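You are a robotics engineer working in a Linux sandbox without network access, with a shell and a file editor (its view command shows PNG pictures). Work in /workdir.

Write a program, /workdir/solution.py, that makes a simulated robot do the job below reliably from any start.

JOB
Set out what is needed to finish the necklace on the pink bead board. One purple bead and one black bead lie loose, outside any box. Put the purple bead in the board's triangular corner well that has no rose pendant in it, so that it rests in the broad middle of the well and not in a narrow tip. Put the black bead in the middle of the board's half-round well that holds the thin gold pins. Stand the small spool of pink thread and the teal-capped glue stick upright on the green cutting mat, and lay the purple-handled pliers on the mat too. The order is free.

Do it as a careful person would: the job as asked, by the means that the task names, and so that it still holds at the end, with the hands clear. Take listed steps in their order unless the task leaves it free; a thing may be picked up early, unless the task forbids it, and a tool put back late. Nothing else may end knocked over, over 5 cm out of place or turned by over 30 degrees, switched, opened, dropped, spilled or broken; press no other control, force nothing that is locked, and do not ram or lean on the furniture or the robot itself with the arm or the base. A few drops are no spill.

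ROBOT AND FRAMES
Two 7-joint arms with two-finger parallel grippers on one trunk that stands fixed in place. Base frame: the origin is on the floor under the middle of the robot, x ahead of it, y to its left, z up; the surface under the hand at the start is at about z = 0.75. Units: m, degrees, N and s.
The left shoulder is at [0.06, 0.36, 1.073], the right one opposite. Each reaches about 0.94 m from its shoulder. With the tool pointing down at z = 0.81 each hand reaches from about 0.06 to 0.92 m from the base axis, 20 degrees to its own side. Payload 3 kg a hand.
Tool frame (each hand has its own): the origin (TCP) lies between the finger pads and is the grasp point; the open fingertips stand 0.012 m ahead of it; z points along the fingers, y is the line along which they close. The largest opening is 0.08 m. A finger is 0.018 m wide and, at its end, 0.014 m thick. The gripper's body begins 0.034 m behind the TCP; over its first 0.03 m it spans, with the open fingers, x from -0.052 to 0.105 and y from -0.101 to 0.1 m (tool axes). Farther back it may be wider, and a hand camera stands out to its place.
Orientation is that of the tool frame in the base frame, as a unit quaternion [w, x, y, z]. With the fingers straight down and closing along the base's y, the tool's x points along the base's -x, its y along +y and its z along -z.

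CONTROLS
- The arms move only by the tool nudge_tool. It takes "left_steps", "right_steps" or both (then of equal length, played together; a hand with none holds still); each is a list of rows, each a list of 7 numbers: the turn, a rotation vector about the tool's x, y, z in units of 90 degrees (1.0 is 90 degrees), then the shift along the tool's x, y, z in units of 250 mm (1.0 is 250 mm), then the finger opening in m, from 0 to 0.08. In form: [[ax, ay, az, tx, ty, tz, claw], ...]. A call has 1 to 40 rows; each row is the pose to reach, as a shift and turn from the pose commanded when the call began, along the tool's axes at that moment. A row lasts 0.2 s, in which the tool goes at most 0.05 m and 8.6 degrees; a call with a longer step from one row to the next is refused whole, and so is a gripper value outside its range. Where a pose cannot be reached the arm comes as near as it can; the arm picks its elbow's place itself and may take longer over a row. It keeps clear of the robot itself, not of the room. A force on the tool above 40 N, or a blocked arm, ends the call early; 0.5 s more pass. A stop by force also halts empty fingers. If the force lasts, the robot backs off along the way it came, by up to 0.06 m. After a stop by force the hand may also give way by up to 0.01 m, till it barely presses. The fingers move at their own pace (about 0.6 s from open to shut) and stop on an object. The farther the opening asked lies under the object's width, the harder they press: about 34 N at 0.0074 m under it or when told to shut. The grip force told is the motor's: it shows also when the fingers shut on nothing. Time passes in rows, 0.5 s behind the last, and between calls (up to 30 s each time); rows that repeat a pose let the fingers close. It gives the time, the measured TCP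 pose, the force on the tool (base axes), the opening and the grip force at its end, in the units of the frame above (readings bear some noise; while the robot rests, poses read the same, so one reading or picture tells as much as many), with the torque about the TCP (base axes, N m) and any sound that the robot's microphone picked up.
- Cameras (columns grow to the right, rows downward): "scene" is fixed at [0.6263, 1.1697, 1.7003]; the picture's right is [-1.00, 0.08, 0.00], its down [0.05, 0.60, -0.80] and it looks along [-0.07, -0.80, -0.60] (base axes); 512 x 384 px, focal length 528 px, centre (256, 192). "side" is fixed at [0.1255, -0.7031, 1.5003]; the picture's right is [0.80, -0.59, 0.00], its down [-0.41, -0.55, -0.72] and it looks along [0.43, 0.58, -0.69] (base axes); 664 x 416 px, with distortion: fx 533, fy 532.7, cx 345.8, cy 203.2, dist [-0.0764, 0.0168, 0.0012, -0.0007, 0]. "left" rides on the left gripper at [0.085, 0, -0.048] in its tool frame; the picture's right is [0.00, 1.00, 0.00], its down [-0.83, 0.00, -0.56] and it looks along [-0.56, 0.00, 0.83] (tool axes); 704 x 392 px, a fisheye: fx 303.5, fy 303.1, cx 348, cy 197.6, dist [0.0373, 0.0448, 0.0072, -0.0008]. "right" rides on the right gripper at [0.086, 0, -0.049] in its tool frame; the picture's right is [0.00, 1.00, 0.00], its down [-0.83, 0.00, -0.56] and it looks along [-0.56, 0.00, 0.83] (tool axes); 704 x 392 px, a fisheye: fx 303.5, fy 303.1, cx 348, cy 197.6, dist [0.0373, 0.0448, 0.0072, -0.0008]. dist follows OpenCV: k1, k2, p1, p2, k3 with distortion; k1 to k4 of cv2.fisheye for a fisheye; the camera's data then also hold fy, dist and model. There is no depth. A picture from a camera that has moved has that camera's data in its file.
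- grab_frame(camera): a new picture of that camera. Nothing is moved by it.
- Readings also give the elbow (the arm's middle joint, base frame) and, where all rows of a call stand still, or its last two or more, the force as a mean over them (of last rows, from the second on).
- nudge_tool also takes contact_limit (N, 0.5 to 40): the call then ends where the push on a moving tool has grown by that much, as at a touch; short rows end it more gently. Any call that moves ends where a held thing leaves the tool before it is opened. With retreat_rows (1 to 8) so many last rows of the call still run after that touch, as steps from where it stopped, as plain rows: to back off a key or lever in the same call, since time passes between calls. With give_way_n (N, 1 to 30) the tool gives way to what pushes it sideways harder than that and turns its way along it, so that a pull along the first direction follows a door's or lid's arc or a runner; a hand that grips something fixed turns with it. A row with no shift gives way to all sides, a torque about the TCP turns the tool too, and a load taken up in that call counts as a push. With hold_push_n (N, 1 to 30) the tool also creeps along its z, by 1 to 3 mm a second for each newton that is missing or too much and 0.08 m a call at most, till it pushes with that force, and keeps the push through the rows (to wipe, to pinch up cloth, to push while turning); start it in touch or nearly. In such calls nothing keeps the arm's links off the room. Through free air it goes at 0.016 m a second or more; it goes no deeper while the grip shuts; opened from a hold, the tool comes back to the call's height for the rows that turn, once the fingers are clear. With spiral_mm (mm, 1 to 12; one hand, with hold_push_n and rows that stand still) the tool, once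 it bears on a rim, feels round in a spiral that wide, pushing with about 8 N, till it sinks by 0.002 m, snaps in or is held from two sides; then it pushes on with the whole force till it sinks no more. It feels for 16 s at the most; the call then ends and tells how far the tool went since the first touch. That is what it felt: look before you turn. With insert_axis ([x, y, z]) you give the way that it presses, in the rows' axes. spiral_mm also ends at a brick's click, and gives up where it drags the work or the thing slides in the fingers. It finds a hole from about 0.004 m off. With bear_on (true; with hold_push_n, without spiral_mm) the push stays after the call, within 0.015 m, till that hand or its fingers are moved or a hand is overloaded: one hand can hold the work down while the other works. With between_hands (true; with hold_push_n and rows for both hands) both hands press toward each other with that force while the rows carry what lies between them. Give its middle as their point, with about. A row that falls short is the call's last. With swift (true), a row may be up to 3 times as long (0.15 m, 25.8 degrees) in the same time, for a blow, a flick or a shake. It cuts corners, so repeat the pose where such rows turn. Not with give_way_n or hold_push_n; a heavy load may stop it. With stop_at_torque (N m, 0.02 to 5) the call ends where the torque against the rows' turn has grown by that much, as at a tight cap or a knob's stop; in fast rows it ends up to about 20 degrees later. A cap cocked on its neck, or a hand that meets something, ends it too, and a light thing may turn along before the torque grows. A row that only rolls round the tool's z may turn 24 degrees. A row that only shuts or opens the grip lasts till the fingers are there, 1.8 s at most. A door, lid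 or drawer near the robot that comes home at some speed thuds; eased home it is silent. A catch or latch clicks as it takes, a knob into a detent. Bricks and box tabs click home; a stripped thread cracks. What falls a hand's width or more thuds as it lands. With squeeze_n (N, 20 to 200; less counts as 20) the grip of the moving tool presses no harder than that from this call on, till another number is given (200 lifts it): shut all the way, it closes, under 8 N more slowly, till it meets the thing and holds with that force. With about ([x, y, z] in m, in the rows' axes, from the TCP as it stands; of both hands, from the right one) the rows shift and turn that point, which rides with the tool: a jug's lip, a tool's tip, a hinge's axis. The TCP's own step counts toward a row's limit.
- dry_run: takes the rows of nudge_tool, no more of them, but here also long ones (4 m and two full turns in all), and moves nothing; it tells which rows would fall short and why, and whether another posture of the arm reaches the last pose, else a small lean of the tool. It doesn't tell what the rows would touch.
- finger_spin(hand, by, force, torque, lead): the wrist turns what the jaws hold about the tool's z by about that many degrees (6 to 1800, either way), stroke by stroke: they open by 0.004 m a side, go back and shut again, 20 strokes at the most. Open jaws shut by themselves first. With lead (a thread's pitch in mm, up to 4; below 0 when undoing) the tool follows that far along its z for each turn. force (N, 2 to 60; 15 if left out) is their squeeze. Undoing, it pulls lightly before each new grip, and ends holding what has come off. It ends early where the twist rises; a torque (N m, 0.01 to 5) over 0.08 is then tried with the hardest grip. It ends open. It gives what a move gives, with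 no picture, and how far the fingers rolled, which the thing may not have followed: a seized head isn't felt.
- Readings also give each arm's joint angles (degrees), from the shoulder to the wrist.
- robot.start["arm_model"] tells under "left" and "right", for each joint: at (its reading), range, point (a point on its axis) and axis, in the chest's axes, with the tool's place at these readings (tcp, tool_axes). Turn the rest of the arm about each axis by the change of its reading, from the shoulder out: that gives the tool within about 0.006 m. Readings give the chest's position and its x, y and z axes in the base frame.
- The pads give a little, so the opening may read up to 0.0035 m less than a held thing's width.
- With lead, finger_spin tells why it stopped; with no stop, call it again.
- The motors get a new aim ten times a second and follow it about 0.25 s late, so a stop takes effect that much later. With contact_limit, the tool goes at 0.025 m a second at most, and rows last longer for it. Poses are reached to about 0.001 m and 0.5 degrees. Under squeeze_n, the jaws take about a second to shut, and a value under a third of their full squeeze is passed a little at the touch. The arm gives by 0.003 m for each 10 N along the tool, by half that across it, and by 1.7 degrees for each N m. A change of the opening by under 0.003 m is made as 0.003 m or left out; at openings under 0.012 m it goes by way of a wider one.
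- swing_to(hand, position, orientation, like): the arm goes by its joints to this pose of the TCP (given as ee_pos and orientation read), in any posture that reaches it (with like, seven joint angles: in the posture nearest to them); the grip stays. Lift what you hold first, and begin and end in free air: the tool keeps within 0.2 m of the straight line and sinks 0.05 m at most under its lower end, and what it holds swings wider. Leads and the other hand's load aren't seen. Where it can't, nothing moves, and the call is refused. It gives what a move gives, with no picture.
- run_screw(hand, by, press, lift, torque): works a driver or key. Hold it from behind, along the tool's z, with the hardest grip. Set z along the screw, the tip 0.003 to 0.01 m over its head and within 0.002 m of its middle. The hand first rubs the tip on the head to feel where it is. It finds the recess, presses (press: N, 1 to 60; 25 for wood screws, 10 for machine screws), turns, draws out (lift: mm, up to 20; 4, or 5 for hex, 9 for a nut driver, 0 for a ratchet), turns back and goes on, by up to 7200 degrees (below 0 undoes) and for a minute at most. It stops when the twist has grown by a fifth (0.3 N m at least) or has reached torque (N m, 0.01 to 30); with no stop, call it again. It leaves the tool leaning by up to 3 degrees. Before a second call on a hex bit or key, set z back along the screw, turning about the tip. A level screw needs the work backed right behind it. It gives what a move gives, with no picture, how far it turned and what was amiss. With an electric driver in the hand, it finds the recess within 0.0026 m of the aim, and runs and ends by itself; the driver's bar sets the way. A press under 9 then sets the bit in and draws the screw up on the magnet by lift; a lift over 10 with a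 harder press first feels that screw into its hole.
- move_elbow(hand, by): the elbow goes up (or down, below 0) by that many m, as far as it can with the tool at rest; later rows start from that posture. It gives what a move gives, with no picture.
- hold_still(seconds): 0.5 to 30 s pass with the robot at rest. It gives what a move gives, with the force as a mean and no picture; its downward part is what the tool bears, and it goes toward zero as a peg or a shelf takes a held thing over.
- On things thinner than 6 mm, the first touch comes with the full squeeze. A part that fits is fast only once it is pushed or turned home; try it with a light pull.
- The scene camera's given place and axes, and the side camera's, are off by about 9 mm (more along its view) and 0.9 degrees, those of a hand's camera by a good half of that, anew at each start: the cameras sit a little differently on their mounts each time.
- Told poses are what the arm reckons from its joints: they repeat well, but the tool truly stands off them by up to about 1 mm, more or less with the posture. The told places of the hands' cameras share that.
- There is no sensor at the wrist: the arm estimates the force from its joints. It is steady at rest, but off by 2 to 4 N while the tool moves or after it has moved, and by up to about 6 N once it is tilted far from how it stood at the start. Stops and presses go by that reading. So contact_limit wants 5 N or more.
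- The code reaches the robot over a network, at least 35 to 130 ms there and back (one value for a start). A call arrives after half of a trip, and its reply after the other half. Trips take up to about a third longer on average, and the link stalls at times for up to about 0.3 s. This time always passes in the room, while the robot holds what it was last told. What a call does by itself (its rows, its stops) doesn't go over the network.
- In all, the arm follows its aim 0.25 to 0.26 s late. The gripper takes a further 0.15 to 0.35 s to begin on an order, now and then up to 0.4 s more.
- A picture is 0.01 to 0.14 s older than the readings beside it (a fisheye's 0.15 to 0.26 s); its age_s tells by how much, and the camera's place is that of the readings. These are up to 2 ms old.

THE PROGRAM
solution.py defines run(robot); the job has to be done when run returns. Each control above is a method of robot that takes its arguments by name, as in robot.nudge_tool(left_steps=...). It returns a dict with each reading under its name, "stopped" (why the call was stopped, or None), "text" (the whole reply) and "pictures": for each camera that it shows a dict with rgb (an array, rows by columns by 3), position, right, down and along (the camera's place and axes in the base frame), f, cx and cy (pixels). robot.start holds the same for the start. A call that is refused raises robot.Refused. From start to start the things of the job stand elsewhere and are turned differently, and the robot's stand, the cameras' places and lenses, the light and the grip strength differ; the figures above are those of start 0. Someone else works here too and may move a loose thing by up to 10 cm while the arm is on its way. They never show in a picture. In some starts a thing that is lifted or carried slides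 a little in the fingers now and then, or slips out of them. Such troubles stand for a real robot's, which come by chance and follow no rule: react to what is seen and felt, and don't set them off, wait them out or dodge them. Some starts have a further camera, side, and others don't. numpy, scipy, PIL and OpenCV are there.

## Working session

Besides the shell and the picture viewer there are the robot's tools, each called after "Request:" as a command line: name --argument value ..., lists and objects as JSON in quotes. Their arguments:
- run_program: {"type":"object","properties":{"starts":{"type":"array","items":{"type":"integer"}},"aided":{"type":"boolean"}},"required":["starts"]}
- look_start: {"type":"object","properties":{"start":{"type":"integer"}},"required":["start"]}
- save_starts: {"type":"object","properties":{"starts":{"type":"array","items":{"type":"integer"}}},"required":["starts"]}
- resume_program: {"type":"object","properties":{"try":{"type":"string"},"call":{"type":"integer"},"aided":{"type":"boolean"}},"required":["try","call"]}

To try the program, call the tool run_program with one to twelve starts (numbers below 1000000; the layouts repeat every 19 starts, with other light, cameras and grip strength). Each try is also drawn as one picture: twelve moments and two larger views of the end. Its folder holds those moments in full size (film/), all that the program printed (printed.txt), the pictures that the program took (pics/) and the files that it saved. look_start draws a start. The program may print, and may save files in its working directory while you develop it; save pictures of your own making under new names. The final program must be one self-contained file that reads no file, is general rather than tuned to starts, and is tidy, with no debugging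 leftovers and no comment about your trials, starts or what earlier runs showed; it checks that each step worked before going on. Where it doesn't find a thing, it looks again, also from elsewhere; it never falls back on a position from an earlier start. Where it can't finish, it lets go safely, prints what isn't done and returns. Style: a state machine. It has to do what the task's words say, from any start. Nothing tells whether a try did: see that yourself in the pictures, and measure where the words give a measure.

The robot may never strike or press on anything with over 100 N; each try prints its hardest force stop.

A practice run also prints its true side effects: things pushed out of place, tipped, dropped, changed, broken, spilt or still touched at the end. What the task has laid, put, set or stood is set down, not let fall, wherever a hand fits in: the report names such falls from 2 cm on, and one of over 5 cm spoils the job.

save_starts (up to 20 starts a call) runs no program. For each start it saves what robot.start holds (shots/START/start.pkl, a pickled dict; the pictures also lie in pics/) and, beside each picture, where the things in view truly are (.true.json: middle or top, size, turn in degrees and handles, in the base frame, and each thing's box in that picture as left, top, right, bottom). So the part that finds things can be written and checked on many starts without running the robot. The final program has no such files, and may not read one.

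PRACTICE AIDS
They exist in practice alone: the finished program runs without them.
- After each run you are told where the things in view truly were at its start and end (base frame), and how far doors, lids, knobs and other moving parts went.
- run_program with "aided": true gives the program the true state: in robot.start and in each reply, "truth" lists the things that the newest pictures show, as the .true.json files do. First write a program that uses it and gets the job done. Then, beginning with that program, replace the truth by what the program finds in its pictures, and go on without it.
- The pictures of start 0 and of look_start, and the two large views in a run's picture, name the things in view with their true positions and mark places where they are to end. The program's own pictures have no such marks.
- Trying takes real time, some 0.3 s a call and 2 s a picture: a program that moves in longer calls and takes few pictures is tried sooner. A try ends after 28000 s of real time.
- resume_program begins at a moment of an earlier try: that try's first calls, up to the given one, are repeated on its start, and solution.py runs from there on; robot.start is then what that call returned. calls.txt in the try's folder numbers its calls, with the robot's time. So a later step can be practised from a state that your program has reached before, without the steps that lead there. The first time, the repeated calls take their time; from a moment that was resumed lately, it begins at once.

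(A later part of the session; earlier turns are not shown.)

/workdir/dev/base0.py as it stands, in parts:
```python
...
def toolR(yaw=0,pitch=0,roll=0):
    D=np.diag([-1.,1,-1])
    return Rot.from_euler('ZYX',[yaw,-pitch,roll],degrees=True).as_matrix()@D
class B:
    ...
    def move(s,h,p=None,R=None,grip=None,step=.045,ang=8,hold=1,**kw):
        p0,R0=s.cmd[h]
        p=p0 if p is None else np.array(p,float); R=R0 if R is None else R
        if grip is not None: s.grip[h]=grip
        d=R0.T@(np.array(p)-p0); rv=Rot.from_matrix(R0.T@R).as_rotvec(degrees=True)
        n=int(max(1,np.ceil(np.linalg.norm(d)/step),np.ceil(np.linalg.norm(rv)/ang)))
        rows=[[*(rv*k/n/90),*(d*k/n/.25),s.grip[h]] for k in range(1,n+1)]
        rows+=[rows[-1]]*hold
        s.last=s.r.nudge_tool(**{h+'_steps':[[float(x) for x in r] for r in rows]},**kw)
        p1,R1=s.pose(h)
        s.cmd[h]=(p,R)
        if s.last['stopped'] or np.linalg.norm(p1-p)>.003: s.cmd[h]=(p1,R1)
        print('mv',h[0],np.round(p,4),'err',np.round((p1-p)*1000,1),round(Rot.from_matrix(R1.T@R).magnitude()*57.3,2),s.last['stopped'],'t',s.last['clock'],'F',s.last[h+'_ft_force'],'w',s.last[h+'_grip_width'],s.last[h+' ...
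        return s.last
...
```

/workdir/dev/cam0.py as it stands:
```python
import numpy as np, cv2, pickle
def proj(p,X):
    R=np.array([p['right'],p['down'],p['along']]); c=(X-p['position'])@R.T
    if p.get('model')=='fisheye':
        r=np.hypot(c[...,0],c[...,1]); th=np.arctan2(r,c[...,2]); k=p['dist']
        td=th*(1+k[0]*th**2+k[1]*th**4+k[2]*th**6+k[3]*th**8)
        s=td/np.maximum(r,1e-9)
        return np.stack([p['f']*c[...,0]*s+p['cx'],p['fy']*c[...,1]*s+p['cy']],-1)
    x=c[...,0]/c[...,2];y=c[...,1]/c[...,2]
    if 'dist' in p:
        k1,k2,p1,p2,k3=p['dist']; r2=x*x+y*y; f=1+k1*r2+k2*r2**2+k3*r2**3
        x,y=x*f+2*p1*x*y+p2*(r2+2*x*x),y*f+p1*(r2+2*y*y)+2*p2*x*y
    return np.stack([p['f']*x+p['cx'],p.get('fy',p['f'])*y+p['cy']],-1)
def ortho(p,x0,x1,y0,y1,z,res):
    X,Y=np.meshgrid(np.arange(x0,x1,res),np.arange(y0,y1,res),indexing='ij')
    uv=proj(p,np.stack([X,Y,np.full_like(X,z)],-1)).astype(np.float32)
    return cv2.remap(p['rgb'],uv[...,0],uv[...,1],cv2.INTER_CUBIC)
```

Request:
run_program --starts '[0]' --aided true

```text
start 0: the program ran to its end; ended at 80 s after 59 calls; force stops 0; side effects: none; picture: runs/004_start0/film.png
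truly, at the start (base frame, m): 8 mm purple pearl bead middle [0.353, -0.181, 0.754], turned -4.0 degrees; bead board corner well top [0.644, -0.042, 0.755], turned -90.0 degrees; bead board pin well top [0.713, 0.042, 0.755], turned -90.0 degrees; thread spool middle [0.296, 0.18, 0.771], turned 97.0 degrees; cutting mat middle [0.768, 0.05, 0.751], turned -90.0 degrees; glue stick middle [0.46, 0.25, 0.79], turned -90.0 degrees; pliers middle [0.37, -0.068, 0.758], turned 119.0 degrees; glue stick cap middle [0.46, 0.25, 0.831], turned -90.0 degrees; bead organiser lid middle [0.81, -0.217, 0.777], turned to -0.0 degrees (shut 0.0, open 110.0); 10 mm pink pearl bead middle [0.792, -0.188, 0.759], turned -43.0 degrees; bead organiser box middle [0.81, -0.218, 0.764], turned -89.0 degrees; beading line spool middle [0.721, 0.266, 0.773], turned -90.0 degrees; rose pendant middle [0.63, 0.115, 0.769], turned -90.0 degrees; ruler middle [0.7, -0.48, 0.751], turned 2.0 degrees; 4 mm silver ring lid middle [0.769, 0.223, 0.767], turned to -0.0 degrees (shut 0.0, open 105.0); 4 mm gold ring lid middle [0.769, 0.191, 0.767], turned to -0.0 degrees (shut 0.0, open 105.0)
truly, at the end (base frame, m): 8 mm purple pearl bead middle [0.644, -0.043, 0.759], turned -49.0 degrees; bead board corner well top [0.644, -0.042, 0.755], turned -90.0 degrees; 8 mm black pearl bead middle [0.698, -0.267, 0.754], turned -129.0 degrees; bead board pin well top [0.713, 0.042, 0.755], turned -90.0 degrees; thread spool middle [0.585, 0.19, 0.774], turned 98.0 degrees; cutting mat middle [0.768, 0.05, 0.751], turned -90.0 degrees; glue stick middle [0.585, 0.32, 0.793], turned -90.0 degrees; pliers middle [0.641, -0.165, 0.761], turned 133.0 degrees; glue stick cap middle [0.585, 0.32,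 0.834], turned -90.0 degrees; rose pendant middle [0.63, 0.115, 0.769], turned -90.0 degrees; beading line spool middle [0.721, 0.266, 0.773], turned -90.0 degrees; 4 mm gold ring lid middle [0.769, 0.191, 0.767], turned to -0.0 degrees (shut 0.0, open 105.0); 4 mm silver ring lid middle [0.769, 0.223, 0.767], turned to -0.0 degrees (shut 0.0, open 105.0); gold eye pin middle [0.716, 0.044, 0.756], turned -90.0 degrees; 5 mm gold ring lid middle [0.79, 0.19, 0.767], turned to -0.0 degrees (shut 0.0, open 105.0); 5 mm silver ring lid middle [0.79, 0.224, 0.767], turned to -0.0 degrees (shut 0.0, open 105.0)
truly, parts that move: bead organiser lid turns from 0 (shut) to 110 (open) degrees: -0 at the start, -0 to -0 on the way, -0 at the end; 4 mm silver ring lid turns from 0 (shut) to 105 (open) degrees: -0 at the start, -0 to -0 on the way, -0 at the end; 4 mm gold ring lid turns from 0 (shut) to 105 (open) degrees: -0 at the start, -0 to -0 on the way, -0 at the end; kitchen scale tare button slides from 0 (shut) to 2 (open) mm: -0 at the start, -0 to -0 on the way, -0 at the end; 5 mm gold ring lid turns from 0 (shut) to 105 (open) degrees: -0 at the start, -0 to -0 on the way, -0 at the end; 5 mm silver ring lid turns from 0 (shut) to 105 (open) degrees: -0 at the start, -0 to -0 on the way, -0 at the end
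 {'centre': [0.46, 0.25, 0.849], 'yaw': -90.0, 'tilt': 0}
mv l [0.585 0.32  0.835] err [-0.6  0.7 -0.7] 0.11 None t 58.3 F [-1.3, 1.0, -0.5] w 0.0252 20.9 {}
mv l [0.585 0.32  0.815] err [-0.3  0.5  4.5] 0.0 stopped in row 2 (left hand): the force on the tool changed by as much as was asked; the commanded pose now lies on the row's line, as far along as the tool got t 60.0 F [-0.4, 0.0, 0.3] w 0.0252 20.5 {'stopped in row 2 (left hand)': "the force on the tool changed by as much as was asked; the commanded pose now lies on the row's line, as far along as the tool got"}
   TRUTH glue stick {'centre': [0.585, 0.32, 0.793], 'yaw': -90.0, 'tilt': 0}
   TRUTH glue stick cap {'centre': [0.585, 0.32, 0.834], 'yaw': -90.0, 'tilt': 0}
mv l [0.5847 0.3205 0.8195] err [ 0.   0.  -0.1] 0.0 None t 61.7 F [-0.4, 0.0, 0.3] w 0.0599 0.1 {}
mv l [0.585 0.32  0.92 ] err [ 0.3 -0.1 -0.3] 0.11 None t 63.2 F [0.1, -0.7, -0.1] w 0.0599 0.0 {}
   TRUTH glue stick {'centre': [0.585, 0.32, 0.793], 'yaw': -90.0, 'tilt': 0}
   TRUTH glue stick cap {'centre': [0.585, 0.32, 0.834], 'yaw': -90.0, 'tilt': 0}
mv l [0.296 0.18  0.92 ] err [0.  0.3 0.3] 0.16 None t 65.8 F [0.2, -0.2, 1.4] w 0.0599 0.1 {}
mv l [0.296 0.18  0.778] err [0.4 0.  0.4] 0.0 None t 68.0 F [-0.8, 1.4, 0.1] w 0.0599 0.1 {}
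mv l [0.296 0.18  0.778] err [0.2 0.  0.4] 0.0 None t 71.2 F [-0.9, 1.3, 0.2] w 0.0166 20.4 {}
   TRUTH thread spool {'centre': [0.296, 0.18, 0.772], 'yaw': 98.0, 'tilt': 0}
mv l [0.296 0.18  0.795] err [-0.2  0.1  0.1] 0.0 None t 72.4 F [0.2, 0.7, -0.7] w 0.0166 20.2 {}
mv l [0.585 0.19  0.795] err [0.4 0.3 0.1] 0.0 None t 74.6 F [-0.7, 0.1, 1.2] w 0.0166 20.3 {}
   TRUTH thread spool {'centre': [0.585, 0.19, 0.788], 'yaw': 98.0, 'tilt': 0}
mv l [0.585 0.19  0.77 ] err [-0.2  0.1 11. ] 0.0 stopped in row 1 (left hand): the force on the tool changed by as much as was asked; the commanded pose now lies on the row's line, as far along as the tool got t 76.4 F [-0.6, 1.2, 0.5] w 0.0166 20.7 {'stopped in row 1 (left hand)': "the force on the tool changed by as much as was asked; the commanded pose now lies on the row's line, as far along as the tool got"}
   TRUTH thread spool {'centre': [0.585, 0.19, 0.774], 'yaw': 98.0, 'tilt': 0}
mv l [0.5848 0.1901 0.781 ] err [0.1 0.  0. ] 0.0 None t 78.1 F [-0.6, 1.3, 0.6] w 0.0607 0.0 {}
mv l [0.585 0.19  0.92 ] err [-0.1 -0.7 -0.2] 0.0 None t 79.8 F [0.2, -0.7, 0.9] w 0.0607 0.1 {}
   TRUTH thread spool {'centre': [0.585, 0.19, 0.774], 'yaw': 98.0, 'tilt': 0}
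```

```bash
cd /workdir/runs/004_start0; head -44 printed.txt | sed -e 's/: the force on the tool.*got//' | cut -c1-170;  python3 -c "
import cv2,numpy as np
I=[cv2.imread(n+'.png')[150:,202:502] for n in ('g0','g1','g3','g4','g5','p1','u1','s1')]
cv2.imwrite('/workdir/view/t.png',np.vstack([np.hstack(I[:4]),np.hstack(I[4:])]))
"
```

```text
mv l [0.35 0.55 1.  ] err [-0.7  0.2 -0.2] 0.11 None t 2.6 F [-1.5, 0.5, -0.4] w 0.0799 0.0 {}
mv r [ 0.353 -0.181  0.85 ] err [-0.1  0.2  0. ] 0.23 None t 5.8 F [-0.4, 0.9, 0.5] w 0.0241 0.1 {}
mv r [ 0.353 -0.181  0.772] err [-0.1 -0.3 -0.5] 0.36 None t 7.0 F [-0.4, 0.2, 0.5] w 0.0241 0.0 {}
mv r [ 0.353 -0.181  0.755] err [ 0.1 -0.5  7.5] 0.23 stopped in row 1 (right hand)"}
mv r [ 0.353  -0.181   0.7635] err [ 0.3  0.8 -0.1] 0.0 None t 9.4 F [0.3, -0.3, 0.5] w 0.0241 0.1 {}
mv r [ 0.353  -0.181   0.7635] err [ 0.3  0.8 -0.1] 0.0 None t 11.9 F [0.2, 0.0, 0.6] w 0.0063 26.6 {}
   TRUTH 8 mm purple pearl bead {'centre': [0.353, -0.181, 0.754], 'yaw': -4.0, 'tilt': 0}
mv r [ 0.353 -0.181  0.8  ] err [-0.2  0.6  0.2] 0.0 None t 13.1 F [0.6, -0.2, 0.9] w 0.0063 26.8 {}
   TRUTH 8 mm purple pearl bead {'centre': [0.353, -0.181, 0.791], 'yaw': -4.0, 'tilt': 0}
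mv r [ 0.644 -0.042  0.8  ] err [ 0.3 -0.8  0.7] 0.34 None t 15.7 F [-1.7, -0.4, -1.3] w 0.0063 26.1 {}
   TRUTH 8 mm purple pearl bead {'centre': [0.644, -0.043, 0.791], 'yaw': -49.0, 'tilt': 0}
mv r [ 0.644 -0.042  0.765] err [ 0.4  0.1 13.6] 0.26 stopped in row 1 (right hand)"}
   TRUTH 8 mm purple pearl bead {'centre': [0.644, -0.042, 0.769], 'yaw': -49.0, 'tilt': 0}
mv r [ 0.6444 -0.0419  0.7801] err [-0.1  0.  -0.6] 0.16 None t 18.9 F [-0.4, 1.4, 0.1] w 0.0063 26.7 {}
mv r [ 0.6444 -0.0419  0.7801] err [-0.1  0.  -0.6] 0.16 None t 20.5 F [-0.5, 1.7, 0.0] w 0.0141 0.0 {}
   TRUTH 8 mm purple pearl bead {'centre': [0.644, -0.043, 0.759], 'yaw': -49.0, 'tilt': 0}
mv r [ 0.644 -0.042  0.85 ] err [-0.1 -0.2 -0.5] 0.16 None t 21.9 F [1.2, -0.1, -0.6] w 0.0141 0.0 {}
   TRUTH 8 mm purple pearl bead {'centre': [0.644, -0.043, 0.759], 'yaw': -49.0, 'tilt': 0}
   TRUTH 8 mm purple pearl bead {'centre': [0.644, -0.043, 0.759], 'yaw': -49.0, 'tilt': 0}
mv r [ 0.37  -0.068  0.85 ] err [-0.2  1.1 -0.6] 0.21 None t 31.5 F [0.1, -2.0, 1.9] w 0.0699 0.0 {}
mv r [ 0.37  -0.068  0.765] err [-0.1  0.5 -0.5] 0.18 None t 32.7 F [-0.6, -0.9, 2.0] w 0.0699 0.1 {}
mv r [ 0.37  -0.068  0.765] err [-0.2  0.5 -0.5] 0.18 None t 34.5 F [0.0, -0.8, 2.3] w 0.0488 33.7 {}
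   TRUTH pliers {'centre': [0.377, -0.065, 0.758], 'yaw': 118.0, 'tilt': 1}
mv r [ 0.37  -0.068  0.8  ] err [-0.5  0.1 -0.7] 0.18 None t 35.7 F [0.1, -1.4, -0.8] w 0.0488 33.5 {}
   TRUTH pliers {'centre': [0.377, -0.065, 0.793], 'yaw': 118.0, 'tilt': 1}
['ft_force: [0.2, -1.8, -0.8]\n', 'mean force: [0.11, -1.61, -0.79]\n']
mv r [ 0.635 -0.17   0.8  ] err [ 0.  -0.4  0. ] 0.31 None t 39.9 F [-0.3, 0.1, -3.5] w 0.0488 34.1 {}
   TRUTH pliers {'centre': [0.641, -0.166, 0.793], 'yaw': 133.0, 'tilt': 1}
mv r [ 0.635 -0.17   0.76 ] err [-0.6  0.   7.8] 0.36 stopped in row 1 (right hand)"}
   TRUTH pliers {'centre': [0.641, -0.165, 0.761], 'yaw': 133.0, 'tilt': 1}
mv r [ 0.6344 -0.17    0.7678] err [ 0.2 -0.1  0. ] 0.0 None t 44.1 F [-0.8, 0.8, 0.0] w 0.0599 0.0 {}
mv r [ 0.635 -0.17   0.9  ] err [-0.1  0.3 -0.5] 0.11 None t 45.6 F [-0.3, 0.6, 0.0] w 0.0599 0.1 {}
   TRUTH pliers {'centre': [0.641, -0.165, 0.761], 'yaw': 133.0, 'tilt': 1}
   TRUTH 8 mm purple pearl bead {'centre': [0.644, -0.043, 0.759], 'yaw': -49.0, 'tilt': 0}
mv r [ 0.35 -0.55  1.  ] err [-0.1  0.2 -0.2] 0.53 None t 48.9 F [-1.3, 0.3, 0.9] w 0.0599 0.0 {}
mv l [0.46 0.25 0.9 ] err [-0.9 -0.1 -0.1] 0.0 None t 51.3 F [-0.5, 0.9, 0.8] w 0.0599 0.1 {}
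mv l [0.46  0.25  0.817] err [-0.3  0.3 -0.4] 0.0 None t 52.5 F [0.1, 0.3, 0.7] w 0.0599 0.0 {}
mv l [0.46  0.25  0.817] err [-0.3  0.3 -0.3] 0.0 None t 55.4 F [0.1, 0.2, 0.8] w 0.0252 20.4 {}
   TRUTH glue stick {'centre': [0.46, 0.25, 0.791], 'yaw': -90.0, 'tilt': 0}
   TRUTH glue stick cap {'centre': [0.46, 0.25, 0.831], 'yaw': -90.0, 'tilt': 0}
mv l [0.46  0.25  0.835] err [-0.1  0.1 -0.5] 0.0 None t 56.6 F [0.2, -0.1, -0.5] w 0.0252 20.2 {}
   TRUTH glue stick {'centre': [0.46, 0.25, 0.808], 'yaw': -90.0, 'tilt': 0}
   TRUTH glue stick cap {'centre': [0.46, 0.25, 0.849], 'yaw': -90.0, 'tilt': 0}
mv l [0.585 0.32  0.835] err [-0.6  0.7 -0.7] 0.11 None t 58.3 F [-1.3, 1.0, -0.5] w 0.0252 20.9 {}
```

View /workdir/view/t.png

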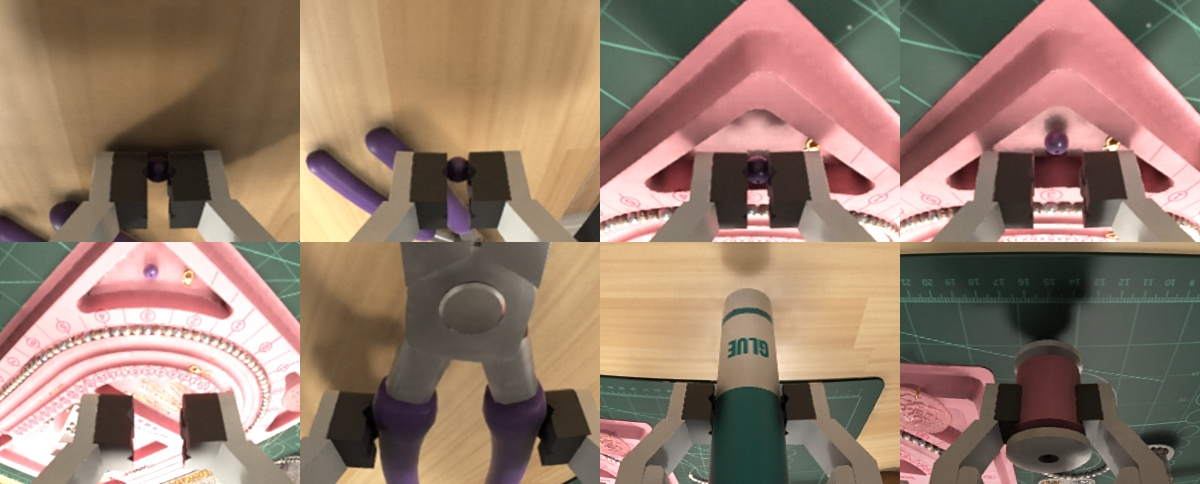

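```bash
cd /workdir
cat dev/base0.py | sed -e "s/^        print('mv'/        0 and print('mv'/" -e "/cv2.imwrite/d" > solution.py; cat >> solution.py <<'E'
def run(robot):
    b=B(robot); T={}
    def snap(h,n):
        b.snap(h,n); T.update(b.truth)
    def aim(h,pt,dist,yaw,pitch):
        R=toolR(yaw,pitch); al=R@np.array([-.56,0,.83])
        b.move(h,np.array(pt)-al*dist-R@np.array([.085,0,-.048]),R,hold=2)
    b.move('left',[.35,.55,1.0],toolR())
    for h,sg in(('right',-1),('left',1)):
        for i,(p,o) in enumerate((([.40,.45,1.0],(0,-15)),([.40,.12,1.0],(0,-15)),([.62,.40,1.0],(0,-15)),([.62,.08,1.0],(0,-15)),([.68,.05,.95],(-55,-10)),([.66,.16,.95],(55,-10)))):
            b.move(h,[p[0],p[1]*sg,p[2]],toolR(o[0]*sg,o[1]),hold=2); snap(h,f'c{h}{i}')
        for n,k,d in (('8 mm purple pearl bead','pb',.21),('8 mm black pearl bead','bb',.21),('pliers','pl',.26),('thread spool','sp',.22),('glue stick','gl',.22),('bead board corner well','cw',.2),('bead board pin well','pw',.22)):
            if n not in T: continue
            c=T[n].get('centre',T[n].get('top'))
            if (k in('pb','bb','pl','cw'))==(h=='right'):
                aim(h,c,d,0,-15 if k!='pw' else 0); snap(h,k)
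        b.move(h,[.35,.55*sg,1.0],toolR())
    pickle.dump(T,open('truth.pkl','wb'))
E
```

```text
(no output)
```

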